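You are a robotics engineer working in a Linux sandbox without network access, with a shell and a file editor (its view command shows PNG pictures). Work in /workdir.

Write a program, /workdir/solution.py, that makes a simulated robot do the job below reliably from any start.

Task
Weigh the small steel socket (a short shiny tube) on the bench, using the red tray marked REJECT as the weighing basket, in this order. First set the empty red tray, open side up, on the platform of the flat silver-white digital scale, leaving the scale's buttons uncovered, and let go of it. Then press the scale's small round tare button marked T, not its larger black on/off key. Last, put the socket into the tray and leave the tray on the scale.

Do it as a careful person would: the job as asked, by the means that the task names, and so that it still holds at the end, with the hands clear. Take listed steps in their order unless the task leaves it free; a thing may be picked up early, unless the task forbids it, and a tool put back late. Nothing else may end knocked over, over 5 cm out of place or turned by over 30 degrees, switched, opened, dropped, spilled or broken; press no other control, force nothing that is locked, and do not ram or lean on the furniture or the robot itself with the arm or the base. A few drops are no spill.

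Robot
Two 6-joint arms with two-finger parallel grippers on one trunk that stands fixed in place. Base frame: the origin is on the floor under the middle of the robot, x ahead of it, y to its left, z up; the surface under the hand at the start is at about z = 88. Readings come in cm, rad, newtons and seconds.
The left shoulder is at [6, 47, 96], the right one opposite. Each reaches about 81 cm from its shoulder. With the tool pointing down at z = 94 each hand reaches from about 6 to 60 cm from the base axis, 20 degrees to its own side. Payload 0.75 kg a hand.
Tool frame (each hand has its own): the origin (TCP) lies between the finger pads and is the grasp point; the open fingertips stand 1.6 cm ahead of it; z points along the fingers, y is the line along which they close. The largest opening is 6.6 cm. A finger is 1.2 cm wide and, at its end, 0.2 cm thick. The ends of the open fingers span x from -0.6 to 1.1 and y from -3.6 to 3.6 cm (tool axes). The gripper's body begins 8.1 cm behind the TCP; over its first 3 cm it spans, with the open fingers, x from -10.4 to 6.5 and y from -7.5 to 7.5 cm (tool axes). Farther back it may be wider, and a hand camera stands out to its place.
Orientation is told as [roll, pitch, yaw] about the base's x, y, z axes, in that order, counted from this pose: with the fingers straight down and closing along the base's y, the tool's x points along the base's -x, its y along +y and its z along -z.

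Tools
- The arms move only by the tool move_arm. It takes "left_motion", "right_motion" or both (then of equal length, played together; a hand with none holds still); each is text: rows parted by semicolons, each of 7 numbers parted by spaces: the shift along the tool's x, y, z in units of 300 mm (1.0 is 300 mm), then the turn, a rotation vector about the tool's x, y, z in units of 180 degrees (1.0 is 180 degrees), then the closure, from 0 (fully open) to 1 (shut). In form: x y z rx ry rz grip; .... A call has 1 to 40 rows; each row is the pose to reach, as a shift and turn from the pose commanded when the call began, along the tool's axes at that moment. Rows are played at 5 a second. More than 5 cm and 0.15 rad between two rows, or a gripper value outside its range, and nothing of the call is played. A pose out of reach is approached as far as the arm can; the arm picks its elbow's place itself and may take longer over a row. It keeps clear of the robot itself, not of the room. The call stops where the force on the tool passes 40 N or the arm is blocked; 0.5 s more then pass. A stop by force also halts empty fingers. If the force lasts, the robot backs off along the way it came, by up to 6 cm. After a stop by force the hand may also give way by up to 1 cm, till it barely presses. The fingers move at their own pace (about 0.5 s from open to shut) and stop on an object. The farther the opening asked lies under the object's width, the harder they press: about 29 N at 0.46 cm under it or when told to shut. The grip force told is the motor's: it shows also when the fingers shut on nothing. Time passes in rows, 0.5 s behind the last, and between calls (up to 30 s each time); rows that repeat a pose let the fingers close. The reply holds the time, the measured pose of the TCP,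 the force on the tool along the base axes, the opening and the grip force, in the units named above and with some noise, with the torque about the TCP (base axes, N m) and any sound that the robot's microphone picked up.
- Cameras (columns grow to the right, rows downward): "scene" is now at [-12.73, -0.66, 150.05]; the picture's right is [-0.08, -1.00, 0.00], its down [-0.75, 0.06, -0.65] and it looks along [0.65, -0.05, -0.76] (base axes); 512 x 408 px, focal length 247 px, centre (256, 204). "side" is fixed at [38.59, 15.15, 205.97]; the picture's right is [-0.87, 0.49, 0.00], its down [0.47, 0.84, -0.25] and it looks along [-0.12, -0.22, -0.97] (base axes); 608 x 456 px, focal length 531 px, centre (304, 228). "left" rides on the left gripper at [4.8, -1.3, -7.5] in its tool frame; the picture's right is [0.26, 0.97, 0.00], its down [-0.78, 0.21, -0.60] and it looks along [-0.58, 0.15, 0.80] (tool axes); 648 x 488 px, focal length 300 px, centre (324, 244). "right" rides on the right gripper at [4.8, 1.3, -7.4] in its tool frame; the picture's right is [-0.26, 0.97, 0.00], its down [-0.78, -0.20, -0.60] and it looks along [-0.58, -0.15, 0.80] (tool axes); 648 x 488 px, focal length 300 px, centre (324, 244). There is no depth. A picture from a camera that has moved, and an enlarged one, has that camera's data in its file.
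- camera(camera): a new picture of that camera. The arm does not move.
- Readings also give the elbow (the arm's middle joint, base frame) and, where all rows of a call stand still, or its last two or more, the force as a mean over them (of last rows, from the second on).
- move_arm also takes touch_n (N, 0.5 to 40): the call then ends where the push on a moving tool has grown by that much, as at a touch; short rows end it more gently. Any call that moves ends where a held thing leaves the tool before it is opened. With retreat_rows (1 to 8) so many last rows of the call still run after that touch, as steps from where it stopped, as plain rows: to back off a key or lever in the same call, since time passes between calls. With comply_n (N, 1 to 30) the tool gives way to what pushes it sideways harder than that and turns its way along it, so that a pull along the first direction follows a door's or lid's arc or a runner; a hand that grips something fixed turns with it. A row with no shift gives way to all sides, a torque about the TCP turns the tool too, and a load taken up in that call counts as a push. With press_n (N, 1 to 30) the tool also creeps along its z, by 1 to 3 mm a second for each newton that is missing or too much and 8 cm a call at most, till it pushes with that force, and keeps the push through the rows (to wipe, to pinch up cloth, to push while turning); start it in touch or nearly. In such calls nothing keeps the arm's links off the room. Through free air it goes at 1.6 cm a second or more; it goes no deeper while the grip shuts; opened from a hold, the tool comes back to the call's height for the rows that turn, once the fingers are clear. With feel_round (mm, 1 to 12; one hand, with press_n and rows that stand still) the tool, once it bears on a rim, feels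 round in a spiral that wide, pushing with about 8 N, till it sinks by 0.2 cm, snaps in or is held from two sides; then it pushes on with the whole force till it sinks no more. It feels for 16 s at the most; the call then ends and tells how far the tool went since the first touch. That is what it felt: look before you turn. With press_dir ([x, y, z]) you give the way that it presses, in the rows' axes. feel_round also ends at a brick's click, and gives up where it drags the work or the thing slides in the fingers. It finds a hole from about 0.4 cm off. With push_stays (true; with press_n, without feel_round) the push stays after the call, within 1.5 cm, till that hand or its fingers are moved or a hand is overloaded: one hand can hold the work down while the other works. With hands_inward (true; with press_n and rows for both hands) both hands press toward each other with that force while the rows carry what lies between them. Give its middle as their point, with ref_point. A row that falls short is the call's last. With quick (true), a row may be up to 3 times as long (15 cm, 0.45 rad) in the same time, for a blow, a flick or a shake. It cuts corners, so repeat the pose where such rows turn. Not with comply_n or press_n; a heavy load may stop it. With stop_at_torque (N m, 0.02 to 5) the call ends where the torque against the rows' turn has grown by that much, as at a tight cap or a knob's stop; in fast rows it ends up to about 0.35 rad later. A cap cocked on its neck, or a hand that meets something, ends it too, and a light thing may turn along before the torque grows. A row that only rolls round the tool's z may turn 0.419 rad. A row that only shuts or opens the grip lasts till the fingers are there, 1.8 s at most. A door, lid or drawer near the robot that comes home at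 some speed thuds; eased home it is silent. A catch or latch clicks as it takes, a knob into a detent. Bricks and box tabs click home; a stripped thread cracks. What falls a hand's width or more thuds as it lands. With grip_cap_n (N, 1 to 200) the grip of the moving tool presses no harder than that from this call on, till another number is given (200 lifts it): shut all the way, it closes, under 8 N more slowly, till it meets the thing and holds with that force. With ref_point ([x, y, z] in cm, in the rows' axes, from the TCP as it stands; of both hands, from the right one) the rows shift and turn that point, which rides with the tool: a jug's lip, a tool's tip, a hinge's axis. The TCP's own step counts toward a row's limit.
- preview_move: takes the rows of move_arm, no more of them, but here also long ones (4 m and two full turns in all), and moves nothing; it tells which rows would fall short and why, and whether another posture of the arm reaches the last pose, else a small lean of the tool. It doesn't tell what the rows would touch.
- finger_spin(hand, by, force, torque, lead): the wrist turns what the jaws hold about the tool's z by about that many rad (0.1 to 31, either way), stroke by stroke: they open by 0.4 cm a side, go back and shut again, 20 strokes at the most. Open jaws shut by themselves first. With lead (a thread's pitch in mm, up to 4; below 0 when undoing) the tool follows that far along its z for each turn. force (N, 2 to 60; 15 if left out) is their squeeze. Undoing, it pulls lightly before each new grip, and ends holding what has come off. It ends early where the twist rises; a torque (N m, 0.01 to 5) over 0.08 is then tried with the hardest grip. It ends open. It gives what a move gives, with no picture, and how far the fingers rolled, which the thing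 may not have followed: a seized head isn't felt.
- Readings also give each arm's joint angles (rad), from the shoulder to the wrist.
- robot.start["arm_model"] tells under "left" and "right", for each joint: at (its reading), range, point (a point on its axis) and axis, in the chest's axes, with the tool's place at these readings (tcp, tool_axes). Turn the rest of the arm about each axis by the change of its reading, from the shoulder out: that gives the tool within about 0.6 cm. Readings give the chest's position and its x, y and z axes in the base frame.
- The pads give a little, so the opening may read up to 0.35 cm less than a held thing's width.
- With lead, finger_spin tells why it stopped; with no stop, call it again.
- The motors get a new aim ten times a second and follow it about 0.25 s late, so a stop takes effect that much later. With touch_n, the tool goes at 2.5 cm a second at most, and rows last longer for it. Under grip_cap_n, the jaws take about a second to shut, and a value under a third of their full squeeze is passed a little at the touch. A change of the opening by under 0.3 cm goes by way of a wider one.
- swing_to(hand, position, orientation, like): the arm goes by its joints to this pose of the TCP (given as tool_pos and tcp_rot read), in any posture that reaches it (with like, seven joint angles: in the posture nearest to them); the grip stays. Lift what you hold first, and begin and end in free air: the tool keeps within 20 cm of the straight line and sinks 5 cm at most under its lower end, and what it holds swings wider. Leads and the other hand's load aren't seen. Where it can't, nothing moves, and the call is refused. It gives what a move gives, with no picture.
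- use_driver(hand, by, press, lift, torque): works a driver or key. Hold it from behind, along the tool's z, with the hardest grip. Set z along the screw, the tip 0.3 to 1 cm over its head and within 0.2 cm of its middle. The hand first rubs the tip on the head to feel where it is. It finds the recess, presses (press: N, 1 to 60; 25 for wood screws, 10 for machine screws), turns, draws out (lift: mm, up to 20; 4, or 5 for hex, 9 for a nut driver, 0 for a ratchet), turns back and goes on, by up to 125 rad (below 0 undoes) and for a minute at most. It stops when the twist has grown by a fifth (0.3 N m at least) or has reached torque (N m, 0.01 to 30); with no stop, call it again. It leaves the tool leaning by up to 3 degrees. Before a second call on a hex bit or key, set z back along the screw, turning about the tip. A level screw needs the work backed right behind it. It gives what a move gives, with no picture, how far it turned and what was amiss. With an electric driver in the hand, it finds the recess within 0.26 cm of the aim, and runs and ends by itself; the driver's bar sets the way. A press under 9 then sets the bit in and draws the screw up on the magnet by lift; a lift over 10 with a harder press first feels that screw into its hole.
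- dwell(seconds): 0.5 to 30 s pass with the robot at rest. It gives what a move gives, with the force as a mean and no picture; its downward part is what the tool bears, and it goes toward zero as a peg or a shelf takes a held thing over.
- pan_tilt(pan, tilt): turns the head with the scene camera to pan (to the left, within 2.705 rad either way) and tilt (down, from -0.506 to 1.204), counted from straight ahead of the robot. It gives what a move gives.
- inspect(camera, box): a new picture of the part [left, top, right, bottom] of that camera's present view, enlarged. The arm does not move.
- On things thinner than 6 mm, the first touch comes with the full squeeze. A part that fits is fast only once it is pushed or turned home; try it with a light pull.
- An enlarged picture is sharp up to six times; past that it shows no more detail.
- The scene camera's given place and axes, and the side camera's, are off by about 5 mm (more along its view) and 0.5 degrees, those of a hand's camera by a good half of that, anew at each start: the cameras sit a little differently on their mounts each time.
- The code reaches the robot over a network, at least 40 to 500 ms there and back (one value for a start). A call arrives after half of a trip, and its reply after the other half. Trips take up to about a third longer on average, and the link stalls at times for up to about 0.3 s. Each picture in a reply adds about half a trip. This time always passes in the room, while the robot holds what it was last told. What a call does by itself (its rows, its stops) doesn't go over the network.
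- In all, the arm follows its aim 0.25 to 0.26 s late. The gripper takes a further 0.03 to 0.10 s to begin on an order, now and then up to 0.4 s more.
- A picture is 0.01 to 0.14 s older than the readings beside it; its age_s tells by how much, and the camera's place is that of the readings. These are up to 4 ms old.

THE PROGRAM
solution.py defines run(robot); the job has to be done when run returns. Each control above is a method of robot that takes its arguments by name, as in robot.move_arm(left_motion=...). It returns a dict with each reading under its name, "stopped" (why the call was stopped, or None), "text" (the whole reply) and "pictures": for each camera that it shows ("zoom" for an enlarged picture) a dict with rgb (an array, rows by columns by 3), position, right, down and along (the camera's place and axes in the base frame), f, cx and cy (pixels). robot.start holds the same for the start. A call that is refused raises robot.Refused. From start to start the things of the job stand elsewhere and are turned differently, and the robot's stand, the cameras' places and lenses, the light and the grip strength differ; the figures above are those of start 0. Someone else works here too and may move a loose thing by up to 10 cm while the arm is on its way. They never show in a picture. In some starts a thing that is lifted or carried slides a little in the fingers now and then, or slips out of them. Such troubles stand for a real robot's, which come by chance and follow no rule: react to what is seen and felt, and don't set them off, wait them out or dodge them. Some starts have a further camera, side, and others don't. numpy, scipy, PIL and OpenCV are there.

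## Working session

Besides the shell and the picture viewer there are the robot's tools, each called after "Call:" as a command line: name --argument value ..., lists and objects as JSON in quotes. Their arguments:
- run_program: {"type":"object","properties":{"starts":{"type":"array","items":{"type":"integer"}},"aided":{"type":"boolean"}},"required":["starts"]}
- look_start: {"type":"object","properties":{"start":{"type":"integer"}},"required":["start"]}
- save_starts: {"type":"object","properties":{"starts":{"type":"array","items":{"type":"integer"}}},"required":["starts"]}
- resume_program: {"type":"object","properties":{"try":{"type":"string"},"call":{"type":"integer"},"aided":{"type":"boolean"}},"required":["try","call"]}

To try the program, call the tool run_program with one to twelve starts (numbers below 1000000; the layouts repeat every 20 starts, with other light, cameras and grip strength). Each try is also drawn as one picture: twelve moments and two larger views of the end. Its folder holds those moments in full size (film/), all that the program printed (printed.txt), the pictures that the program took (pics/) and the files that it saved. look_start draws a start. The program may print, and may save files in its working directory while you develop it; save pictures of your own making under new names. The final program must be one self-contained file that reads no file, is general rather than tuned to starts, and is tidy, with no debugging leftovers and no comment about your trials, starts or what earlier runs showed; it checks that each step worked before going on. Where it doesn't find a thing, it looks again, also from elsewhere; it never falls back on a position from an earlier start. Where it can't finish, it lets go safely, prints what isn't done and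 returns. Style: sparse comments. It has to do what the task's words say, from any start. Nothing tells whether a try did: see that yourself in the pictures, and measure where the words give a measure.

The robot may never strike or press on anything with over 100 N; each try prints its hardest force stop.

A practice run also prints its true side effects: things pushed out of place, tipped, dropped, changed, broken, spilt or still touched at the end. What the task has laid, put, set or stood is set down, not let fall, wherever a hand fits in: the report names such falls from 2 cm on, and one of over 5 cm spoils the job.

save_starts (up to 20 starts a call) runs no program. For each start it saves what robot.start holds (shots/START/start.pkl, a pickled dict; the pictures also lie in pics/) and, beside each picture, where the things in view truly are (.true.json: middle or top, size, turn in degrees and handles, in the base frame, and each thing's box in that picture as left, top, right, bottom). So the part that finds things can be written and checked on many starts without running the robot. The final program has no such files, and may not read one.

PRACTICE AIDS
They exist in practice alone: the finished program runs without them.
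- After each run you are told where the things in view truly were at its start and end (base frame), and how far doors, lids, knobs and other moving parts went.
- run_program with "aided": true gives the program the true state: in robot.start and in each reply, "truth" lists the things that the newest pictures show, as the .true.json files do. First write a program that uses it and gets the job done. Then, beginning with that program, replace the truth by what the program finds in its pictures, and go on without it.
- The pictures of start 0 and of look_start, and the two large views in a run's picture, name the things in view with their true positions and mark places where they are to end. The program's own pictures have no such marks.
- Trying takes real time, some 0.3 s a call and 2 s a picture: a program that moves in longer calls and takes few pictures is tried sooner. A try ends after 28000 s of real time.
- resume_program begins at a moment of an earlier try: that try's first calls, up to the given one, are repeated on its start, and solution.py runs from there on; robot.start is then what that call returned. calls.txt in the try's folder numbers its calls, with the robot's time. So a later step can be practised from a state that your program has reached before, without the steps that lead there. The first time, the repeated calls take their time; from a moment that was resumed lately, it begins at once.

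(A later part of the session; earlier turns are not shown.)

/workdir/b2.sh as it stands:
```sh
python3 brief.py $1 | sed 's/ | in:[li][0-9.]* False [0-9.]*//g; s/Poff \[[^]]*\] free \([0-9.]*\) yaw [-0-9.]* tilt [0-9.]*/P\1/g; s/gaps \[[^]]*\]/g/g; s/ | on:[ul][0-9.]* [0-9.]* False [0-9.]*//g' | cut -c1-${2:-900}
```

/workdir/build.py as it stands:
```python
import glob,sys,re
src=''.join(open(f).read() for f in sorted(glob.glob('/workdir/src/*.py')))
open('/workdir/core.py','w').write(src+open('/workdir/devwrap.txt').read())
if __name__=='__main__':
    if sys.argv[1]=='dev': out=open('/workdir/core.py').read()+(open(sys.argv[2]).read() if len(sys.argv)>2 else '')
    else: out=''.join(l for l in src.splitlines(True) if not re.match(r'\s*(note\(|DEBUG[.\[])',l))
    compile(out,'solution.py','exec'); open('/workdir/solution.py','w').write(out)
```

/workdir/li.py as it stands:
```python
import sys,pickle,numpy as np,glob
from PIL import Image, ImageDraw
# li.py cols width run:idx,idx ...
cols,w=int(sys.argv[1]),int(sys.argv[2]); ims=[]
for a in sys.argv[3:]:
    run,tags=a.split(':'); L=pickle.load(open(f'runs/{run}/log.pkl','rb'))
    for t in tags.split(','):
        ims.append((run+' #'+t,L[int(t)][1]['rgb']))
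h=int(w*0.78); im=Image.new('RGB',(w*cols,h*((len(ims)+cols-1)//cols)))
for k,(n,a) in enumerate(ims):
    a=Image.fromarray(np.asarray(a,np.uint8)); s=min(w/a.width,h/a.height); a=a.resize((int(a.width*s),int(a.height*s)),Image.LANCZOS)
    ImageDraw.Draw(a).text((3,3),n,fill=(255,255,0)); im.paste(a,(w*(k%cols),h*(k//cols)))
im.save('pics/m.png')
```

Call:
run_program --starts '[10,7,27,47,50,2,5,18]'

```text
start 10: the program ran to its end; ended at 209 s after 185 calls; force stops 0; side effects: none; picture: runs/024_start10/film.png
truly, at the start (base frame, cm): parts tray middle [34.1, 22.6, 90.5], turned -68.0 degrees; parts scale pan top [34.5, -7.5, 89.8], turned -90.0 degrees; parts scale tare button middle [21.6, -15.3, 89.9], slid to -0.0 (shut 0.0, open 0.2); socket middle [39.8, -24.7, 89.4], turned -171.0 degrees; parts scale middle [32.7, -7.5, 88.9], turned -90.0 degrees; scale power key middle [21.6, 0.3, 90.1], slid to -0.0 (shut 0.0, open 0.3); tester reset button middle [52.2, 28.0, 94.4], slid to -0.0 (shut 0.0, open 0.3); lid latch middle [60.0, 23.8, 101.2], turned to 0.0 degrees (shut 0.0, open 95.0); leak test button middle [52.2, 33.0, 94.4], slid to -0.0 (shut 0.0, open 0.3); calibration pallet middle [62.8, -22.5, 95.3], turned -90.0 degrees
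truly, at the end (base frame, cm): parts tray middle [36.7, -4.8, 92.3], turned -90.0 degrees; parts scale pan top [34.5, -7.5, 89.8], turned -90.0 degrees; parts scale tare button middle [21.6, -15.3, 89.9], slid to -0.0 (shut 0.0, open 0.2); socket middle [34.3, -7.0, 91.0], turned -35.0 degrees; tester power switch middle [47.4, 49.2, 90.8], turned to 40.0 degrees (shut -40.0, open 40.0); leak test button middle [52.2, 33.0, 94.4], slid to -0.0 (shut 0.0, open 0.3); setting block middle [53.0, -73.5, 89.0], turned -94.0 degrees; cast housing middle [62.8, -55.0, 94.7], turned -90.0 degrees
truly, parts that move: parts scale tare button slides from 0 (shut) to 2 (open) mm: -0 at the start, -0 to 2 on the way, -0 at the end; scale power key slides from 0 (shut) to 3 (open) mm: -0 at the start, -0 to -0 on the way, -0 at the end; tester reset button slides from 0 (shut) to 3 (open) mm: -0 at the start, -0 to -0 on the way, -0 at the end; lid latch turns from 0 (shut) to 95 (open) degrees: 0 at the start, 0 to 0 on the way, 0 at the end; leak test button slides from 0 (shut) to 3 (open) mm: -0 at the start, -0 to -0 on the way, -0 at the end; tester power switch turns from -40 (shut) to 40 (open) degrees: 40 at the start, 40 to 40 on the way, 40 at the end; leak tester lid turns from 0 (shut) to 100 (open) degrees: -0 at the start, -0 to -0 on the way, -0 at the end; probe plunger slides from 0 (shut) to 60 (open) mm: -0 at the start, -0 to -0 on the way, -0 at the end
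Done: the tray is on the scale, the scale was tared and the socket is in the tray.

start 7: the program ran to its end; ended at 221 s after 176 calls; force stops 0; side effects: none; picture: runs/024_start7/film.png
truly, at the start (base frame, cm): parts tray middle [33.6, 23.0, 90.5], turned 13.0 degrees; parts scale pan top [34.5, -12.5, 89.8], turned -90.0 degrees; parts scale tare button middle [21.6, -20.3, 89.9], slid to -0.0 (shut 0.0, open 0.2); socket middle [47.8, -41.5, 89.4], turned 124.0 degrees; parts scale middle [32.7, -12.5, 88.9], turned -90.0 degrees; scale power key middle [21.6, -4.7, 90.1], slid to -0.0 (shut 0.0, open 0.3); tester reset button middle [52.2, 23.0, 94.4], slid to -0.0 (shut 0.0, open 0.3); lid latch middle [60.0, 18.8, 101.2], turned to 0.0 degrees (shut 0.0, open 95.0); leak test button middle [52.2, 28.0, 94.4], slid to -0.0 (shut 0.0, open 0.3); calibration pallet middle [62.8, -27.5, 95.3], turned -90.0 degrees
truly, at the end (base frame, cm): parts tray middle [36.5, -9.8, 92.3], turned 0.0 degrees; parts scale pan top [34.5, -12.5, 89.8], turned -90.0 degrees; parts scale tare button middle [21.6, -20.3, 89.9], slid to -0.0 (shut 0.0, open 0.2); socket middle [34.1, -14.9, 91.0], turned 138.0 degrees; tester power switch middle [47.4, 44.2, 90.8], turned to 40.0 degrees (shut -40.0, open 40.0); cast housing middle [62.8, -60.0, 94.7], turned -90.0 degrees; leak test button middle [52.2, 28.0, 94.4], slid to -0.0 (shut 0.0, open 0.3); setting block middle [53.0, -78.5, 89.0], turned -94.0 degrees; tester reset button middle [52.2, 23.0, 94.4], slid to -0.0 (shut 0.0, open 0.3)
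truly, parts that move: parts scale tare button slides from 0 (shut) to 2 (open) mm: -0 at the start, -0 to 2 on the way, -0 at the end; scale power key slides from 0 (shut) to 3 (open) mm: -0 at the start, -0 to -0 on the way, -0 at the end; tester reset button slides from 0 (shut) to 3 (open) mm: -0 at the start, -0 to -0 on the way, -0 at the end; lid latch turns from 0 (shut) to 95 (open) degrees: 0 at the start, 0 to 0 on the way, 0 at the end; leak test button slides from 0 (shut) to 3 (open) mm: -0 at the start, -0 to -0 on the way, -0 at the end; tester power switch turns from -40 (shut) to 40 (open) degrees: 40 at the start, 40 to 40 on the way, 40 at the end; leak tester lid turns from 0 (shut) to 100 (open) degrees: -0 at the start, -0 to -0 on the way, -0 at the end; probe plunger slides from 0 (shut) to 60 (open) mm: -0 at the start, -0 to -0 on the way, -0 at the end
Done: the tray is on the scale, the scale was tared and the socket is in the tray.

start 27: the program ran to its end; ended at 196 s after 178 calls; force stops 2, the hardest at 40 N; side effects: none; picture: runs/024_start27/film.png
truly, at the start (base frame, cm): parts tray middle [33.6, 23.0, 90.5], turned 13.0 degrees; parts scale pan top [34.5, -12.5, 89.8], turned -90.0 degrees; parts scale tare button middle [21.6, -20.3, 89.9], slid to -0.0 (shut 0.0, open 0.2); socket middle [47.8, -41.5, 89.4], turned 124.0 degrees; scale power key middle [21.6, -4.7, 90.1], slid to -0.0 (shut 0.0, open 0.3); parts scale middle [32.7, -12.5, 88.9], turned -90.0 degrees; tester reset button middle [52.2, 23.0, 94.4], slid to -0.0 (shut 0.0, open 0.3); lid latch middle [60.0, 18.8, 101.2], turned to 0.0 degrees (shut 0.0, open 95.0); leak test button middle [52.2, 28.0, 94.4], slid to -0.0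 (shut 0.0, open 0.3); calibration pallet middle [62.8, -27.5, 95.3], turned -90.0 degrees
truly, at the end (base frame, cm): parts tray middle [36.6, -9.6, 92.3], turned 0.0 degrees; parts scale pan top [34.5, -12.5, 89.8], turned -90.0 degrees; parts scale tare button middle [21.6, -20.3, 89.9], slid to -0.0 (shut 0.0, open 0.2); socket middle [35.0, -14.0, 91.0], turned -133.0 degrees; tester power switch middle [47.4, 44.2, 90.8], turned to 40.0 degrees (shut -40.0, open 40.0); cast housing middle [62.8, -60.0, 94.7], turned -90.0 degrees; leak test button middle [52.2, 28.0, 94.4], slid to -0.0 (shut 0.0, open 0.3); setting block middle [53.0, -78.5, 89.0], turned -94.0 degrees; tester reset button middle [52.2, 23.0, 94.4], slid to -0.0 (shut 0.0, open 0.3)
truly, parts that move: parts scale tare button slides from 0 (shut) to 2 (open) mm: -0 at the start, -0 to 2 on the way, -0 at the end; scale power key slides from 0 (shut) to 3 (open) mm: -0 at the start, -0 to -0 on the way, -0 at the end; tester reset button slides from 0 (shut) to 3 (open) mm: -0 at the start, -0 to -0 on the way, -0 at the end; lid latch turns from 0 (shut) to 95 (open) degrees: 0 at the start, 0 to 0 on the way, 0 at the end; leak test button slides from 0 (shut) to 3 (open) mm: -0 at the start, -0 to -0 on the way, -0 at the end; tester power switch turns from -40 (shut) to 40 (open) degrees: 40 at the start, 40 to 40 on the way, 40 at the end; leak tester lid turns from 0 (shut) to 100 (open) degrees: -0 at the start, -0 to -0 on the way, -0 at the end; probe plunger slides from 0 (shut) to 60 (open) mm: -0 at the start, -0 to -0 on the way, -0 at the end
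Done: the tray is on the scale, the scale was tared and the socket is in the tray.

start 47: the program ran to its end; ended at 146 s after 126 calls; force stops 0; side effects: none; picture: runs/024_start47/film.png
truly, at the start (base frame, cm): parts tray middle [33.6, 23.0, 90.5], turned 13.0 degrees; parts scale pan top [34.5, -12.5, 89.8], turned -90.0 degrees; parts scale tare button middle [21.6, -20.3, 89.9], slid to -0.0 (shut 0.0, open 0.2); socket middle [47.8, -41.5, 89.4], turned 124.0 degrees; parts scale middle [32.7, -12.5, 88.9], turned -90.0 degrees; scale power key middle [21.6, -4.7, 90.1], slid to -0.0 (shut 0.0, open 0.3); tester reset button middle [52.2, 23.0, 94.4], slid to -0.0 (shut 0.0, open 0.3); lid latch middle [60.0, 18.8, 101.2], turned to 0.0 degrees (shut 0.0, open 95.0); leak test button middle [52.2, 28.0, 94.4], slid to -0.0 (shut 0.0, open 0.3); calibration pallet middle [62.8, -27.5, 95.3], turned -90.0 degrees
truly, at the end (base frame, cm): parts tray middle [36.6, -9.8, 92.3], turned 0.0 degrees; parts scale pan top [34.5, -12.5, 89.8], turned -90.0 degrees; socket middle [35.1, -14.1, 91.1], turned 44.0 degrees; tester power switch middle [47.4, 44.2, 90.8], turned to 40.0 degrees (shut -40.0, open 40.0); leak test button middle [52.2, 28.0, 94.4], slid to -0.0 (shut 0.0, open 0.3); cast housing middle [62.8, -60.0, 94.7], turned -90.0 degrees; setting block middle [53.0, -78.5, 89.0], turned -94.0 degrees; tester reset button middle [52.2, 23.0, 94.4], slid to -0.0 (shut 0.0, open 0.3)
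truly, parts that move: parts scale tare button slides from 0 (shut) to 2 (open) mm: -0 at the start, -0 to 2 on the way, -0 at the end; scale power key slides from 0 (shut) to 3 (open) mm: -0 at the start, -0 to -0 on the way, -0 at the end; tester reset button slides from 0 (shut) to 3 (open) mm: -0 at the start, -0 to -0 on the way, -0 at the end; lid latch turns from 0 (shut) to 95 (open) degrees: 0 at the start, 0 to 0 on the way, 0 at the end; leak test button slides from 0 (shut) to 3 (open) mm: -0 at the start, -0 to -0 on the way, -0 at the end; tester power switch turns from -40 (shut) to 40 (open) degrees: 40 at the start, 40 to 40 on the way, 40 at the end; leak tester lid turns from 0 (shut) to 100 (open) degrees: -0 at the start, -0 to -0 on the way, -0 at the end; probe plunger slides from 0 (shut) to 60 (open) mm: -0 at the start, -0 to -0 on the way, -0 at the end
Done: the tray is on the scale, the scale was tared and the socket is in the tray.

start 50: the program ran to its end; ended at 197 s after 174 calls; force stops 0; side effects: none; picture: runs/024_start50/film.png
truly, at the start (base frame, cm): parts tray middle [34.1, 22.6, 90.5], turned -68.0 degrees; parts scale pan top [34.5, -7.5, 89.8], turned -90.0 degrees; parts scale tare button middle [21.6, -15.3, 89.9], slid to -0.0 (shut 0.0, open 0.2); socket middle [39.8, -24.7, 89.4], turned -171.0 degrees; parts scale middle [32.7, -7.5, 88.9], turned -90.0 degrees; scale power key middle [21.6, 0.3, 90.1], slid to -0.0 (shut 0.0, open 0.3); tester reset button middle [52.2, 28.0, 94.4], slid to -0.0 (shut 0.0, open 0.3); leak test button middle [52.2, 33.0, 94.4], slid to -0.0 (shut 0.0, open 0.3); lid latch middle [60.0, 23.8, 101.2], turned to 0.0 degrees (shut 0.0, open 95.0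); calibration pallet middle [62.8, -22.5, 95.3], turned -90.0 degrees
truly, at the end (base frame, cm): parts tray middle [36.7, -4.8, 92.3], turned -90.0 degrees; parts scale pan top [34.5, -7.5, 89.8], turned -90.0 degrees; parts scale tare button middle [21.6, -15.3, 89.9], slid to -0.0 (shut 0.0, open 0.2); socket middle [34.9, -7.6, 91.0], turned 144.0 degrees; tester power switch middle [47.4, 49.2, 90.8], turned to 40.0 degrees (shut -40.0, open 40.0); leak test button middle [52.2, 33.0, 94.4], slid to -0.0 (shut 0.0, open 0.3); tester reset button middle [52.2, 28.0, 94.4], slid to -0.0 (shut 0.0, open 0.3); setting block middle [53.0, -73.5, 89.0], turned -94.0 degrees; cast housing middle [62.8, -55.0, 94.7], turned -90.0 degrees
truly, parts that move: parts scale tare button slides from 0 (shut) to 2 (open) mm: -0 at the start, -0 to 2 on the way, -0 at the end; scale power key slides from 0 (shut) to 3 (open) mm: -0 at the start, -0 to -0 on the way, -0 at the end; tester reset button slides from 0 (shut) to 3 (open) mm: -0 at the start, -0 to -0 on the way, -0 at the end; leak test button slides from 0 (shut) to 3 (open) mm: -0 at the start, -0 to -0 on the way, -0 at the end; lid latch turns from 0 (shut) to 95 (open) degrees: 0 at the start, 0 to 0 on the way, 0 at the end; tester power switch turns from -40 (shut) to 40 (open) degrees: 40 at the start, 40 to 40 on the way, 40 at the end; leak tester lid turns from 0 (shut) to 100 (open) degrees: -0 at the start, -0 to -0 on the way, -0 at the end; probe plunger slides from 0 (shut) to 60 (open) mm: -0 at the start, -0 to -0 on the way, -0 at the end
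Done: the tray is on the scale, the scale was tared and the socket is in the tray.

start 2: the program ran to its end; ended at 160 s after 145 calls; force stops 0; side effects: none; picture: runs/024_start2/film.png
truly, at the start (base frame, cm): parts tray middle [39.1, 14.1, 90.5], turned -161.0 degrees; parts scale pan top [39.5, -17.5, 89.8], turned -90.0 degrees; parts scale tare button middle [26.6, -25.3, 89.9], slid to -0.0 (shut 0.0, open 0.2); socket middle [38.8, -48.4, 89.4], turned -142.0 degrees; tester power switch middle [52.4, 39.2, 90.8], turned to 40.0 degrees (shut -40.0, open 40.0); parts scale middle [37.7, -17.5, 88.9], turned -90.0 degrees; leak test button middle [57.2, 23.0, 94.4], slid to -0.0 (shut 0.0, open 0.3); scale power key middle [26.6, -9.7, 90.1], slid to -0.0 (shut 0.0, open 0.3); calibration pallet middle [67.8, -32.5, 95.3], turned -90.0 degrees; tester reset button middle [57.2, 18.0, 94.4], slid to -0.0 (shut 0.0, open 0.3); lid latch middle [65.0, 13.8, 101.2], turned to 0.0 degrees (shut 0.0, open 95.0); leak tester lid middle [75.9, 27.0, 98.9], turned to -0.0 degrees (shut 0.0, open 100.0)
truly, at the end (base frame, cm): parts tray middle [41.5, -14.6, 92.3], turned -180.0 degrees; parts scale pan top [39.5, -17.5, 89.8], turned -90.0 degrees; parts scale tare button middle [26.6, -25.3, 89.9], slid to -0.0 (shut 0.0, open 0.2); socket middle [39.7, -16.3, 91.0], turned -44.0 degrees; tester power switch middle [52.4, 39.2, 90.8], turned to 40.0 degrees (shut -40.0, open 40.0)
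truly, parts that move: parts scale tare button slides from 0 (shut) to 2 (open) mm: -0 at the start, -0 to 2 on the way, -0 at the end; tester power switch turns from -40 (shut) to 40 (open) degrees: 40 at the start, 40 to 40 on the way, 40 at the end; leak test button slides from 0 (shut) to 3 (open) mm: -0 at the start, -0 to -0 on the way, -0 at the end; scale power key slides from 0 (shut) to 3 (open) mm: -0 at the start, -0 to -0 on the way, -0 at the end; tester reset button slides from 0 (shut) to 3 (open) mm: -0 at the start, -0 to -0 on the way, -0 at the end; lid latch turns from 0 (shut) to 95 (open) degrees: 0 at the start, 0 to 0 on the way, 0 at the end; leak tester lid turns from 0 (shut) to 100 (open) degrees: -0 at the start, -0 to -0 on the way, -0 at the end; probe plunger slides from 0 (shut) to 60 (open) mm: -0 at the start, -0 to -0 on the way, -0 at the end
Done: the tray is on the scale, the scale was tared and the socket is in the tray.

start 5: the program ran to its end; ended at 136 s after 129 calls; force stops 0; side effects: none; picture: runs/024_start5/film.png
truly, at the start (base frame, cm): parts tray middle [37.3, 16.5, 90.5], turned 86.0 degrees; parts scale pan top [39.5, -12.5, 89.8], turned -90.0 degrees; parts scale tare button middle [26.6, -20.3, 89.9], slid to -0.0 (shut 0.0, open 0.2); socket middle [43.1, -37.2, 89.4], turned 28.0 degrees; tester power switch middle [52.4, 44.2, 90.8], turned to 40.0 degrees (shut -40.0, open 40.0); parts scale middle [37.7, -12.5, 88.9], turned -90.0 degrees; scale power key middle [26.6, -4.7, 90.1], slid to -0.0 (shut 0.0, open 0.3); leak test button middle [57.2, 28.0, 94.4], slid to -0.0 (shut 0.0, open 0.3); tester reset button middle [57.2, 23.0, 94.4], slid to -0.0 (shut 0.0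, open 0.3); lid latch middle [65.0, 18.8, 101.2], turned to 0.0 degrees (shut 0.0, open 95.0); leak tester lid middle [75.9, 32.0, 98.9], turned to -0.0 degrees (shut 0.0, open 100.0)
truly, at the end (base frame, cm): parts tray middle [41.5, -9.4, 92.3], turned 90.0 degrees; parts scale pan top [39.5, -12.5, 89.8], turned -90.0 degrees; parts scale tare button middle [26.6, -20.3, 89.9], slid to -0.0 (shut 0.0, open 0.2); socket middle [40.0, -11.2, 91.0], turned -44.0 degrees; tester power switch middle [52.4, 44.2, 90.8], turned to 40.0 degrees (shut -40.0, open 40.0); leak test button middle [57.2, 28.0, 94.4], slid to -0.0 (shut 0.0, open 0.3)
truly, parts that move: parts scale tare button slides from 0 (shut) to 2 (open) mm: -0 at the start, -0 to 2 on the way, -0 at the end; tester power switch turns from -40 (shut) to 40 (open) degrees: 40 at the start, 40 to 40 on the way, 40 at the end; scale power key slides from 0 (shut) to 3 (open) mm: -0 at the start, -0 to -0 on the way, -0 at the end; leak test button slides from 0 (shut) to 3 (open) mm: -0 at the start, -0 to -0 on the way, -0 at the end; tester reset button slides from 0 (shut) to 3 (open) mm: -0 at the start, -0 to -0 on the way, -0 at the end; lid latch turns from 0 (shut) to 95 (open) degrees: 0 at the start, 0 to 0 on the way, 0 at the end; leak tester lid turns from 0 (shut) to 100 (open) degrees: -0 at the start, -0 to -0 on the way, -0 at the end; probe plunger slides from 0 (shut) to 60 (open) mm: -0 at the start, -0 to -0 on the way, -0 at the end
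Done: the tray is on the scale, the scale was tared and the socket is in the tray.

start 18: the program ran to its end; ended at 199 s after 144 calls; force stops 0; side effects: none; picture: runs/024_start18/film.png
truly, at the start (base frame, cm): parts tray middle [38.6, 27.6, 90.5], turned -93.0 degrees; parts scale pan top [39.5, -7.5, 89.8], turned -90.0 degrees; parts scale tare button middle [26.6, -15.3, 89.9], slid to -0.0 (shut 0.0, open 0.2); socket middle [39.2, -44.5, 89.4], turned -70.0 degrees; scale power key middle [26.6, 0.3, 90.1], slid to -0.0 (shut 0.0, open 0.3); parts scale middle [37.7, -7.5, 88.9], turned -90.0 degrees; tester reset button middle [57.2, 28.0, 94.4], slid to -0.0 (shut 0.0, open 0.3); leak test button middle [57.2, 33.0, 94.4], slid to -0.0 (shut 0.0, open 0.3); lid latch middle [65.0, 23.8, 101.2], turned to 0.0 degrees (shut 0.0, open 95.0)
truly, at the end (base frame, cm): parts tray middle [41.7, -5.0, 92.3], turned -90.0 degrees; parts scale pan top [39.5, -7.5, 89.8], turned -90.0 degrees; parts scale tare button middle [26.6, -15.3, 89.9], slid to -0.0 (shut 0.0, open 0.2); socket middle [40.0, -8.3, 91.6], turned -31.0 degrees; tester power switch middle [52.4, 49.2, 90.8], turned to 40.0 degrees (shut -40.0, open 40.0); leak test button middle [57.2, 33.0, 94.4], slid to -0.0 (shut 0.0, open 0.3); setting block middle [58.0, -73.5, 89.0], turned -94.0 degrees
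truly, parts that move: parts scale tare button slides from 0 (shut) to 2 (open) mm: -0 at the start, -0 to 2 on the way, -0 at the end; scale power key slides from 0 (shut) to 3 (open) mm: -0 at the start, -0 to -0 on the way, -0 at the end; tester reset button slides from 0 (shut) to 3 (open) mm: -0 at the start, -0 to -0 on the way, -0 at the end; leak test button slides from 0 (shut) to 3 (open) mm: -0 at the start, -0 to -0 on the way, -0 at the end; lid latch turns from 0 (shut) to 95 (open) degrees: 0 at the start, 0 to 0 on the way, 0 at the end; tester power switch turns from -40 (shut) to 40 (open) degrees: 40 at the start, 40 to 40 on the way, 40 at the end; leak tester lid turns from 0 (shut) to 100 (open) degrees: -0 at the start, -0 to -0 on the way, -0 at the end; probe plunger slides from 0 (shut) to 60 (open) mm: -0 at the start, -0 to -0 on the way, -0 at the end
Done: the tray is on the scale, the scale was tared and the socket is in the tray.
```

```bash
cd /workdir && cp final_v3.py solution.py; sh b2.sh 024 1500; grep -n "" runs/024_start27/out.txt | sed -n '/FORCED/,$p' | grep -v "tray (\|scale \[\|placed?" | head -64 | cut -d: -f2- | cut -c1-190
```

```text
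024_start2 Fmax 36| P9.62 | g | g | P2.00 | T | on:u0.56 88.00 True (0.05 0.00) | u0.64 | h20 | !#44 NO SIGHT () | P2.00 | MOVED <u [ 46.73 -52.03  90.8 ] y48 z0.971 s0.61> | u0.74 | h20 | u0.60 | u0.69 | u0.61 | FORCED DROP at row 1 2 | !#59 STOP  row 0: forced None | P2.00 | MOVED <i [ 31.27 -59.08  90.8 ] y23 z1.102 s0.45> | l0.70 | h-38 | l0.73 | l0.61 | l0.68 | down 0.30 | P1.99 | in:l0.70 True 0.30
024_start5 Fmax 28| P9.11 | g | g | P2.08 | T | on:u0.58 88.00 True (0.05 0.00) | u0.62 | h20 | u0.76 | u0.67 | u0.56 | FORCED DROP at row 0 1 | !#50 STOP  row 0: forced None | P2.07 | MOVED <u [ 45.92 -40.63  90.8 ] y-4 z1.059 s0.45> | l0.81 | h-24 | l0.66 | l0.57 | l0.56 | down -0.18 | P1.99 | in:l0.69 True 0.38
024_start7 Fmax 21| P13.23 | !#15 STOP  row 12 (left hand): the held thing left the tool; the commanded pose is now the | P8.55 | !#30 STOP  row 4 (left hand): the held thing left the tool; the commanded pose is now the  | P6.95 | g | P2.05 | T | on:u0.62 88.00 True (0.07 0.04) | u0.84 | h-20 | u0.71 | u0.66 | u0.59 | FORCED DROP at row 1 2 | !#75 STOP  row 0: forced thud | P2.05 | MOVED <l [ 45.91 -54.3   88.92] y166 z1.023 s0.67> | l0.69 | h-12 | l0.68 | l0.78 | l0.60 | down -0.01 | P2.04 | in:l0.67 True 0.14
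024_start10 Fmax 22| P8.50 | g | P2.18 | T | on:u0.64 88.00 True (0.10 0.22) | u0.74 | h70 | !#65 NO SIGHT ( | P2.19 | MOVED <u [ 31.79 -25.56  90.8 ] y9 z0.981 s0.82> | u0.74 | h40 | u0.92 | u0.87 | u0.66 | FORCED DROP at row 0 1 | !#81 STOP  row 0: forced None | P2.18 | MOVED <l [ 25.98 -31.45  88.92] y172 z1.013 s0.78> | l0.55 | h-12 | l0.65 | l0.59 | l0.52 | down 0.13 | P2.18 | in:l0.71 True 0.30
024_start18 Fmax 22| P15.12 | g | P2.25 | T | on:u0.48 88.00 True (0.05 0.00) | u0.78 | h20 | !#43 NO SIGHT () | P2.24 | MOVED <u [ 37.23 -51.45  90.8 ] y1 z0.978 s0.60> | u0.78 | h20 | u0.88 | u0.78 | u0.75 | FORCED DROP at row 0 1 | !#59 STOP  row 0: forced None | P2.25 | MOVED <u [ 36.89 -51.13  90.8 ] y4 z0.975 s0.58> | u0.81 | h20 | u0.90 | u0.79 | u0.72 | down -0.14 | P2.25 | in:u0.75 True 0.00
024_start27 Fmax 33| P13.23 | g | P2.12 | T | on:u0.63 88.00 True (0.06 0.04) | u0.74 | h-20 | !#44 NO SIGHT () | P2.10 | MOVED <u [ 56.43 -39.58  90.8 ] y8 z0.970 s0.62> | u0.77 | h70 | u0.83 | u0.79 | u0.74 | FORCED DROP at row 1 2 | !#60 STOP  row 0: forced None | !#60 STOP  row 1 (right hand): the arm was blocked; the commanded pose is now the measured | !#60 STOP  row 2 (right hand): the force on the tool passed its limit at 40 N (the reading | !#60 STOP  row 3 (right hand): the force on the tool passed its limit at 40 N (the reading | P2.12 | MOVED <l [ 37.28 -34.62  88.92] y15 z0.983 s0.79> | l0.68 | h17 | l0.69 | l0.70 | !#76 NO SIGHT ( | P2.11 | MOVED <l [ 37.31 -34.62  88.92] y13 z0.976 s0.78> | l0.75 | h104 | l0.65 | l0.60 | l0.67 | l0.76 | down 0.45 | down 0.43 | down 0.43 | P2.12 | in:l0.85 True 0.23
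024_start47 Fmax 23| P13.26 | g | P2.07 | T | on:u0.63 88.00 True (0.07 0.05) | u0.77 | h-20 | u0.75 | u0.68 | u0.56 | FORCED DROP at row 0 2 | !#48 STOP  row 0: forced None | P2.08 | MOVED <l [ 46.24 -47.13  88.92] y96 z0.994 s0.63> | l0.79 | h9 | l0.80 | l0.71 | l0.54 | down -0.06 | P2.08 | in:l0.87 True 0.19
024_start50 Fmax 22| P8.47 | !#18 STOP  row 4 (left hand): the held thing left the tool; the commanded pose is now the  | P8.67 | g | P2.28 | T | on:u0.71 88.00 True (0.10 0.22) | u0.72 | h70 | !#61 NO SIGHT ( | P2.28 | MOVED <u [ 34.09 -23.92  90.8 ] y2 z0.983 s0.84> | u0.85 | h90 | u0.53 | u0.71 | u0.84 | FORCED DROP at row 0 1 | !#77 STOP  row 0: forced None | P2.28 | MOVED <u [ 40.63 -25.92  90.8 ] y16 z0.929 s0.45> | l0.72 | h-23 | l0.64 | l0.57 | l0.56 | down 0.00 | P2.24 | in:l0.71 True 0.31
109s #60 FORCED DROP at row 1 2
110s #60 right to [ 56.38 -37.89 101.81] lag [ 2.19  0.57 -1.61] F (-21.40 5.80 -24.40) open 2.99 stopped in row 0: forced None
111s #60 right to [ 56.38 -37.89 101.81] lag [ 2.98  0.83 -2.13] F (-4.80 0.70 -4.60) open 0.00 stopped in row 1 (right hand): the arm was blocked; the commanded pose is now the measured one
113s #60 right to [ 59.36 -37.06 104.  ] lag [-0.7   0.1  -7.07] F (16.30 1.60 0.30) open 0.00 stopped in row 2 (right hand): the force on the tool passed its limit at 40 N (the readings are
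114s #60 right to [ 58.66 -36.96 105.  ] lag [-0.15  0.19 -9.13] F (-13.10 -0.90 -7.10) open 0.00 stopped in row 3 (right hand): the force on the tool passed its limit at 40 N (the readings 
118s #60 right to [ 26. -54. 113.] lag [-0.2  -0.09 -0.12] F (10.60 -2.60 5.90) open 0.00 None None
119s #65 changed [ 49.98 -44.23  88.  ]
119s #66 changed [ 36.14 -35.2   88.  ]
119s #67 moved <l [ 37.28 -34.62  88.92] y15 z0.983 s0.79>
128s #68 right to [ 37.4  -34.59 105.  ] lag [-0.42 -0.17 -0.4 ] F (-9.90 -5.20 -3.40) open 4.61 None None
128s #68 right to [ 37.4  -34.59  98.81] lag [-0.08  0.06  0.13] F (-0.90 -0.90 5.60) open 4.61 None None
128s #70 sight <l [ 37.72 -33.67  88.92] y17 z1.029 s0.68> <l [ 37.72 -33.67  88.92] y17 z1.000 s0.68>
128s #70 heading 17.48
133s #70 right to [ 37.93 -33.69  94.18] lag [-0.11 -0.14  0.11] F (1.50 0.00 6.40) open 4.61 None None
133s #72 sight <l [ 37.49 -33.33  88.92] y19 z0.942 s0.69> <l [ 37.49 -33.33  88.92] y19 z1.000 s0.69>
135s #72 right to [ 37.72 -33.15  92.19] lag [-0.13 -0.09  0.01] F (0.90 0.10 6.60) open 4.61 None None
135s #74 sight <l [ 37.31 -33.2   88.92] y19 z0.954 s0.70> <l [ 37.31 -33.2   88.92] y19 z1.000 s0.70>
138s #74 right to [ 37.56 -33.07  88.9 ] lag [-0.05 -0.12  1.05] F (-1.40 -3.20 -0.80) open 4.58 stopped in row 7 (right hand): the force on the tool changed by as much as was asked; the com
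138s #76 NO SIGHT (<l [ 36.76 -33.    89.16] y11 z1.007 s0.41> <l [ 36.99 -31.82  89.16] y25 z0.928 s0.36>)
142s #76 right to [ 37.61 -33.1  104.  ] lag [-0.05  0.04 -0.95] F (2.50 2.40 -7.80) open 4.61 None None
144s #76 right to [ 26. -54. 113.] lag [ 0.29 -0.1  -0.23] F (2.40 1.50 -7.20) open 4.61 None None
145s #81 changed [ 49.98 -44.23  88.  ]
145s #82 changed [ 36.14 -35.2   88.  ]
145s #83 moved <l [ 37.31 -34.62  88.92] y13 z0.976 s0.78>
156s #84 right to [ 37.28 -34.5  105.  ] lag [-0.27 -0.24 -0.33] F (-11.50 -3.40 -5.50) open 4.61 None None
157s #84 right to [ 37.28 -34.5   98.81] lag [-0.07  0.04  0.17] F (-0.20 -0.50 6.30) open 4.61 None None
157s #86 sight <l [ 37.77 -34.67  88.92] y15 z0.934 s0.75> <l [ 37.77 -34.67  88.92] y15 z1.000 s0.75>
157s #86 heading 104.86
161s #86 right to [ 37.8  -34.59  94.14] lag [-0.01  0.17  0.08] F (0.10 0.00 6.70) open 4.61 None None
161s #88 sight <l [ 37.39 -34.86  88.92] y16 z0.923 s0.65> <l [ 37.39 -34.86  88.92] y16 z1.000 s0.65>
163s #88 right to [ 37.38 -34.91  92.22] lag [-0.02  0.07  0.14] F (0.30 1.00 5.70) open 4.61 None None
163s #90 sight <l [ 37.26 -34.79  88.92] y14 z0.890 s0.60> <l [ 37.26 -34.79  88.92] y14 z1.000 s0.60>
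166s #90 right to [ 37.24 -34.73  88.77] lag [ 0.09 -0.14  0.82] F (0.70 -1.00 1.00) open 4.58 stopped in row 7 (right hand): the force on the tool changed by as much as was asked; the comma
166s #92 sight <l [ 36.95 -34.21  88.8 ] y21 z0.954 s0.67> <l [ 36.95 -34.21  88.8 ] y21 z1.000 s0.67>
166s #92 miss [-0.86  0.19  0.07]
168s #92 right to [ 36.87 -33.99  89.7 ] lag [ 0.07 -0.25 -0.07] F (1.50 -1.90 -1.10) open 4.61 None None
168s #94 sight <l [ 36.96 -34.09  88.8 ] y21 z0.964 s0.76> <l [ 36.96 -34.09  88.8 ] y21 z1.000 s0.76>
168s #94 miss [-0.27 -0.06 -0.01]
171s #94 right to [ 36.87 -33.99  89.7 ] lag [ 0.   -0.2  -0.09] F (6.20 0.00 0.40) open 2.73 None None
173s #94 right to [ 36.87 -33.99  98.81] lag [-0.17 -0.1  -1.05] F (3.10 1.40 -9.40) open 2.73 None None
174s #94 right to [ 36.87 -33.99  99.86] lag [-0.07 -0.08 -1.05] F (2.80 0.50 -9.70) open 2.73 None None
177s #94 right to [ 34.68 -13.23  98.81] lag [-0.08 -0.27 -0.08] F (-8.60 -11.50 -5.00) open 2.73 None None
179s #95 right to [ 34.7  -13.23  93.81] lag [-0.13 -0.18  0.53] F (1.00 0.80 6.30) open 2.73 None None
181s #95 right to [ 34.7  -13.23  91.11] lag [-0.14 -0.2   1.15] F (-4.00 -6.80 -3.40) open 2.73 stopped in row 10 (right hand): the force on the tool changed by as much as was asked; the co
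181s #95 set down at 0.45
182s #95 right to [ 34.7  -13.23  91.66] lag [-0.14 -0.2   0.59] F (0.50 -1.00 5.10) open 2.73 None None
183s #95 right to [ 34.7  -13.23  91.11] lag [-0.07 -0.13  1.13] F (-3.10 -4.80 -2.90) open 2.73 stopped in row 2 (right hand): the force on the tool changed by as much as was asked; the com
183s #95 set down at 0.43
184s #95 right to [ 34.7  -13.23  91.64] lag [-0.08 -0.14  0.6 ] F (0.30 -0.80 5.30) open 2.73 None None
186s #95 right to [ 34.7  -13.23  91.11] lag [-0.05 -0.11  1.13] F (-6.20 -6.60 -2.80) open 2.73 stopped in row 2 (right hand): the force on the tool changed by as much as was asked; the com
186s #95 set down at 0.43
187s #95 right to [ 34.7  -13.23  91.64] lag [-0.11 -0.15  0.6 ] F (-5.30 -5.70 3.20) open 2.73 None None
188s #95 right to [ 34.7  -13.23  91.64] lag [-0.12 -0.15  0.57] F (-0.80 -0.70 4.60) open 4.73 None None
191s #95 right to [ 34.7  -13.23 104.  ] lag [ 0.13  0.22 -1.29] F (3.10 2.10 -8.60) open 4.73 None None
194s #95 right to [ 26. -54. 113.] lag [0.09 0.21 0.39] F (-6.90 3.80 -10.30) open 4.73 None None
195s #100 in tray? <l [ 35.23 -14.98  91.12] y137 z0.986 s0.85> True 0.23
```

View /workdir/runs/024_start27/film.png

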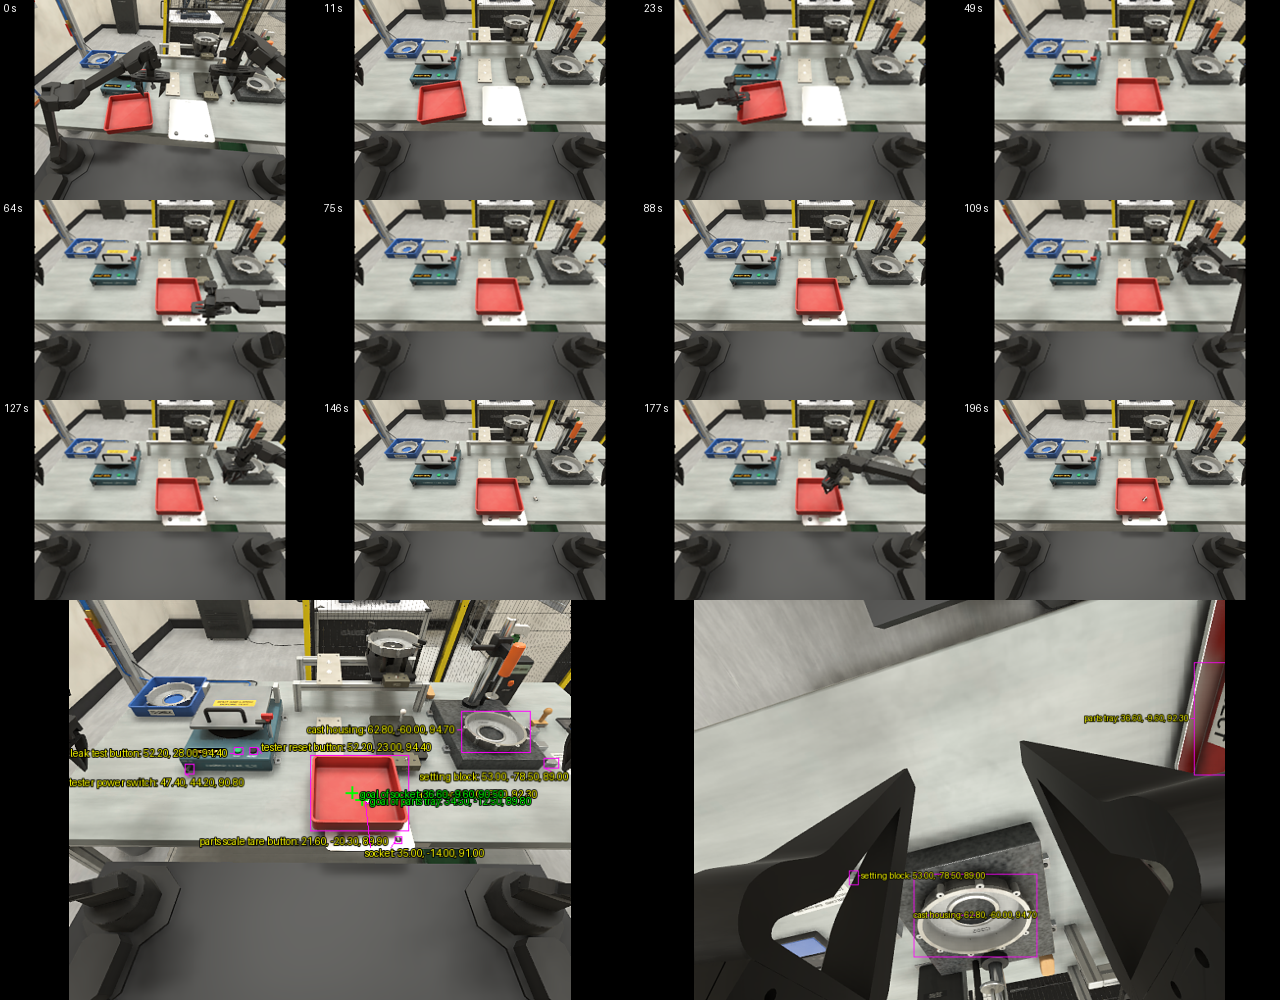

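```bash
cd /workdir && grep -B16 "FORCED" runs/024_start27/out.txt | cut -c1-170; python3 li.py 4 460 024_start27:51,53,57,59,75,76,91,92
```

```text
88s #49 changed [ 49.98 -44.23  88.  ]
88s #50 changed [ 58.41 -40.62  88.  ]
88s #51 moved <u [ 56.43 -39.58  90.8 ] y8 z0.970 s0.62>
97s #52 right to [ 56.47 -39.47 105.  ] lag [-0.26 -0.18 -0.58] F (-24.00 -2.30 -8.20) open 4.55 None None
98s #52 right to [ 56.47 -39.47  99.44] lag [ 0.08 -0.07 -0.99] F (10.30 0.90 5.10) open 4.55 None None
98s #54 sight <u [ 56.49 -38.79  90.8 ] y5 z0.956 s0.77> <u [ 56.64 -38.48  90.15] y5 z1.000 s0.77>
98s #54 heading 70.00
100s #54 right to [ 56.6  -38.29  95.09] lag [-0.09 -0.07 -0.27] F (2.80 -1.00 4.80) open 4.55 None None
100s #56 sight <u [ 56.46 -38.25  90.15] y9 z1.009 s0.83> <u [ 56.43 -38.3   90.25] y9 z1.000 s0.83>
102s #56 right to [ 56.57 -38.11  92.66] lag [-0.08 -0.13 -0.2 ] F (3.10 -0.30 6.20) open 4.55 None None
102s #58 sight <u [ 56.27 -38.11  90.25] y10 z1.004 s0.79> <u [ 56.26 -38.14  90.28] y10 z1.000 s0.79>
105s #58 right to [ 56.38 -37.89  90.11] lag [-0.1  -0.23 -0.26] F (2.40 -0.10 6.20) open 4.55 None None
105s #60 sight <u [ 56.13 -37.88  90.28] y13 z1.018 s0.74> <u [ 56.07 -37.98  90.39] y13 z1.000 s0.74>
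105s #60 miss [-0.21  0.24 -0.13]
107s #60 right to [ 56.38 -37.89  90.11] lag [-0.09 -0.15 -0.35] F (2.80 0.90 7.10) open 1.48 None None
109s #60 right to [ 56.38 -37.89  98.96] lag [-0.14 -0.02 -2.85] F (1.90 0.60 -8.50) open 1.48 None None
109s #60 FORCED DROP at row 1 2
```

View /workdir/pics/m.png

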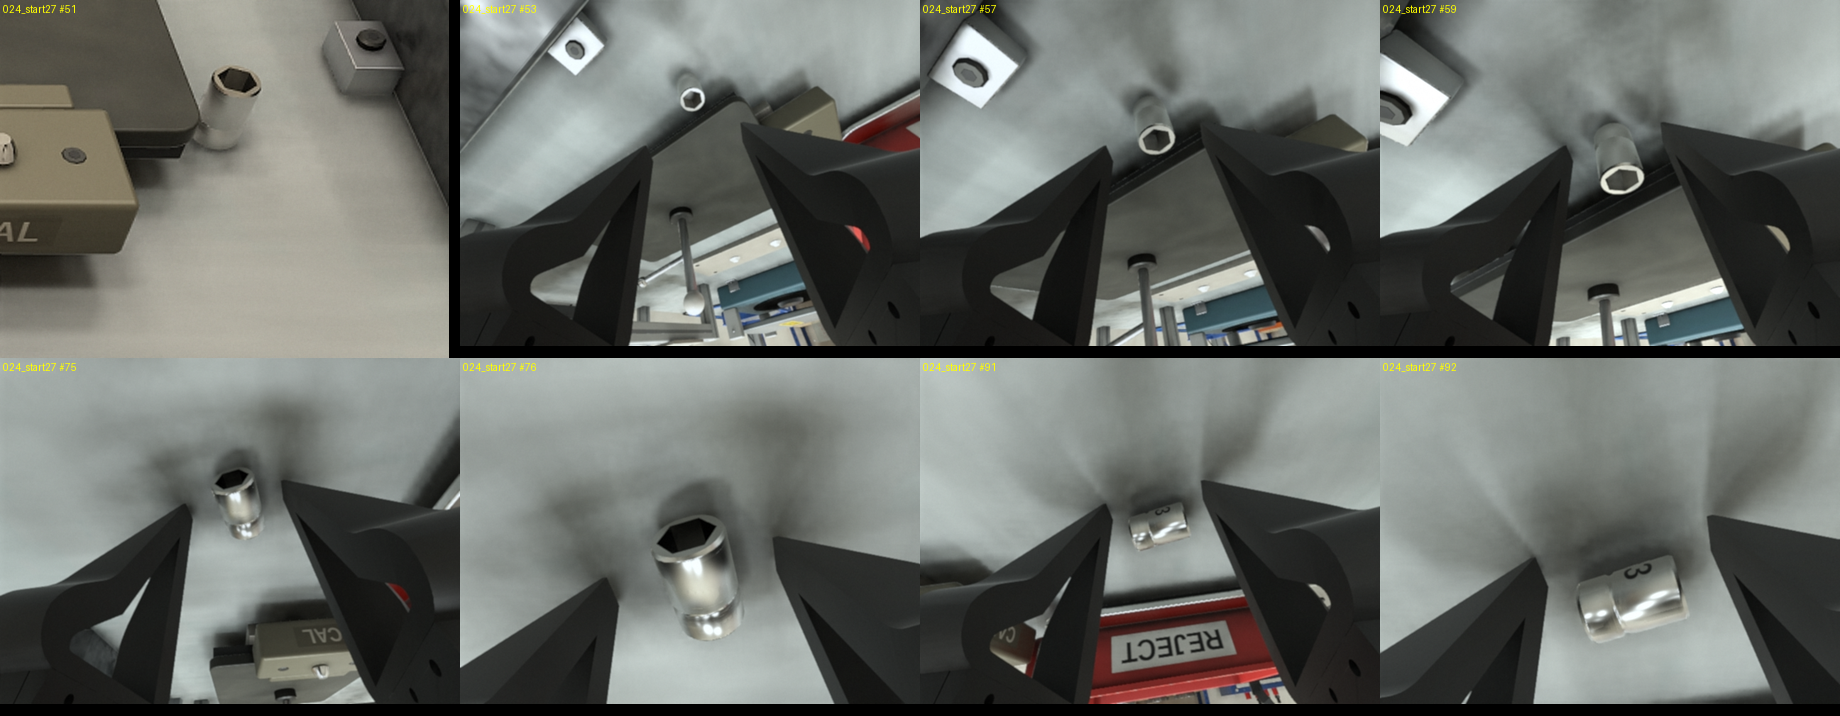

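```bash
cd /workdir && cp -r src src_v6 && python3 build.py final && cp solution.py final_v4.py && diff final_v3.py solution.py; md5sum solution.py; grep -n "note(\|DEBUG\|open(\|_Faulty" solution.py; awk 'length>120' solution.py
```

```text
404,406c404,406
<         """The same socket at the distance that its size tells, which a tilted camera does not spoil."""
<         eye, size = picture.camera.pos, np.clip(self.size, 0.92, 1.1) if self.lying else self.size
<         return replace(self, middle=eye + (self.middle - eye) / size, size=1.0)
---
>         """The same socket at the distance that the size of its top tells, which a tilted camera does not spoil."""
>         eye = picture.camera.pos
>         return replace(self, middle=self.middle if self.lying else eye + (self.middle - eye) / self.size, size=1.0)
450c450
<     def fine(socket):
---
>     def hits(socket):
452,453c452,461
<         return ((ndimage.map_coordinates(field, cells.T, order=1) @ weights).real
<                 + ndimage.map_coordinates(bonus, cell(socket.middle)[:, None], order=1)[0])
---
>         return (ndimage.map_coordinates(field, cells.T, order=1) * weights).real
> 
>     def fine(socket):
>         return hits(socket).sum() + ndimage.map_coordinates(bonus, cell(socket.middle)[:, None], order=1)[0]
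> 
>     def run_on(socket):
>         """What a lying match's sides (its last 2 x 14 pieces) owe to straight edges that go on past its ends."""
>         shift = SOCKET_LENGTH * turn(yaw=socket.yaw)[:, 0]
>         beyond = np.array([hits(replace(socket, middle=socket.middle + sign * shift)) for sign in (-1, 1)])
>         return beyond[:, -28:].reshape(2, 2, -1).sum(-1).max(0, initial=0).sum()
470c478,479
<         found.append(replace(changed(fit.x), score=-fit.fun))
---
>         match = changed(fit.x)
>         found.append(replace(match, score=-fit.fun - (0.8 * run_on(match) if lying else 0)))
499c508
<     """Whether bare bench shows round a match. A straight edge passes for a lying socket, but runs on at its ends."""
---
>     """Whether bare bench shows round a match; for a lying one, beyond both of its ends."""
507c516
<         return socket.score > 0.57 and taken[ring & (np.abs(offsets[..., 1]) < 1.4)].mean() < 0.15
---
>         return socket.score > 0.55 and taken[ring & (np.abs(offsets[..., 1]) < 1.4)].mean() < 0.15
572a582,585
>     @property
>     def bears_down(self):
>         return self.read("ft_force")[2] > 16
> 
718,719c731,734
< def best_heading(hand, socket, others, tray):
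<     """The heading within reach at which the open fingers keep farthest from other things."""
---
> def best_heading(hand, socket, others, tray, missed):
>     """The heading within reach at which the open fingers keep farthest from other things and from failed grasps."""
>     failed = np.array([heading for place, heading in missed if np.linalg.norm(place - socket.middle) < 3])
> 
726,727c741,742
<         awkward = 3 * abs(np.sin(heading - socket.yaw)) if socket.lying else abs(heading + 0.3 * hand.sign)
<         return room + by_tray - 0.4 * awkward - 3 * strain
---
>         awkward = 2 * abs(np.sin(heading - socket.yaw)) if socket.lying else abs(heading + 0.3 * hand.sign)
>         return room + by_tray - 0.4 * awkward - 3 * strain - np.sum(np.cos(heading - failed) ** 4)
741a757
>         self.missed = []
1040,1045c1056,1059
<     def grasp_socket(self, hand, socket):
<         """Close in step by step, going on only while the hand's camera sees the socket where it was."""
<         def sight(half, stances, sizes=(0.93, 1.0, 1.07)):
<             picture = hand.look(socket.middle, half + 1.5)
<             match = next(self.sockets_in(picture, socket.foot, half, stances, sizes), None)
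<             return match and match.ranged(picture)
---
>     def sight_socket(self, hand, socket, half=2.5, stances=None, sizes=(0.93, 1.0, 1.07)):
>         picture = hand.look(socket.middle, half + 1.5)
>         match = next(self.sockets_in(picture, socket.foot, half, stances or [socket.stance], sizes), None)
>         return match and match.ranged(picture)
1046a1061
>     def grasp_socket(self, hand, socket):
1049c1064
<         hand.travel(socket_grasp(socket, best_heading(hand, socket, others, self.tray), 9))
---
>         hand.travel(socket_grasp(socket, best_heading(hand, socket, others, self.tray, self.missed), 9))
1051c1066
<         socket = sight(5.5, stances, (0.87, 0.93, 1.0, 1.07, 1.15))
---
>         socket = self.sight_socket(hand, socket, 5.5, stances, (0.87, 0.93, 1.0, 1.07, 1.15))
1054c1069,1077
<         heading = best_heading(hand, socket, others, self.tray)
---
>         heading = best_heading(hand, socket, others, self.tray, self.missed)
>         if self.close_in(hand, socket, heading):
>             hand.set_opening(0)
>         if not hand.holds(*SOCKET_HOLD):
>             self.missed.append((socket.middle, heading))
>         return hand.holds(*SOCKET_HOLD)
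> 
>     def close_in(self, hand, socket, heading):
>         """Go down step by step while the hand's camera sees the socket; True once it is between the fingers."""
1056c1079,1080
<             socket = hand.reach(socket_grasp(socket, heading, above)) and sight(2.5, [socket.stance])
---
>             free = hand.reach(socket_grasp(socket, heading, above)) and not hand.bears_down
>             socket = free and self.sight_socket(hand, socket)
1059c1083,1089
<         hand.reach(socket_grasp(socket, heading), step=0.5, touch_n=8)
---
> 
>         # The height of a lying socket is hard to see, so the fingertips feel for what it lies on.
>         goal = socket_grasp(socket, heading)
>         hand.reach(goal.shifted(-0.9 * socket.lying * UP), step=0.5, touch_n=8)
>         if socket.lying:
>             socket.middle = socket.middle + np.clip(hand.pose.pos[2] + 0.1 - goal.pos[2], -0.8, 0.5) * UP
> 
1061c1091
<             socket = sight(2.5, [socket.stance])
---
>             socket = self.sight_socket(hand, socket)
1067,1069c1097,1098
<                 hand.set_opening(0)
<                 return hand.holds(*SOCKET_HOLD)
<             if hand.read("ft_force")[2] > 15:
---
>                 return True
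>             if hand.bears_down:
79eb2cb4ae8a3c20263b3920dc6ba0e3  solution.py
```

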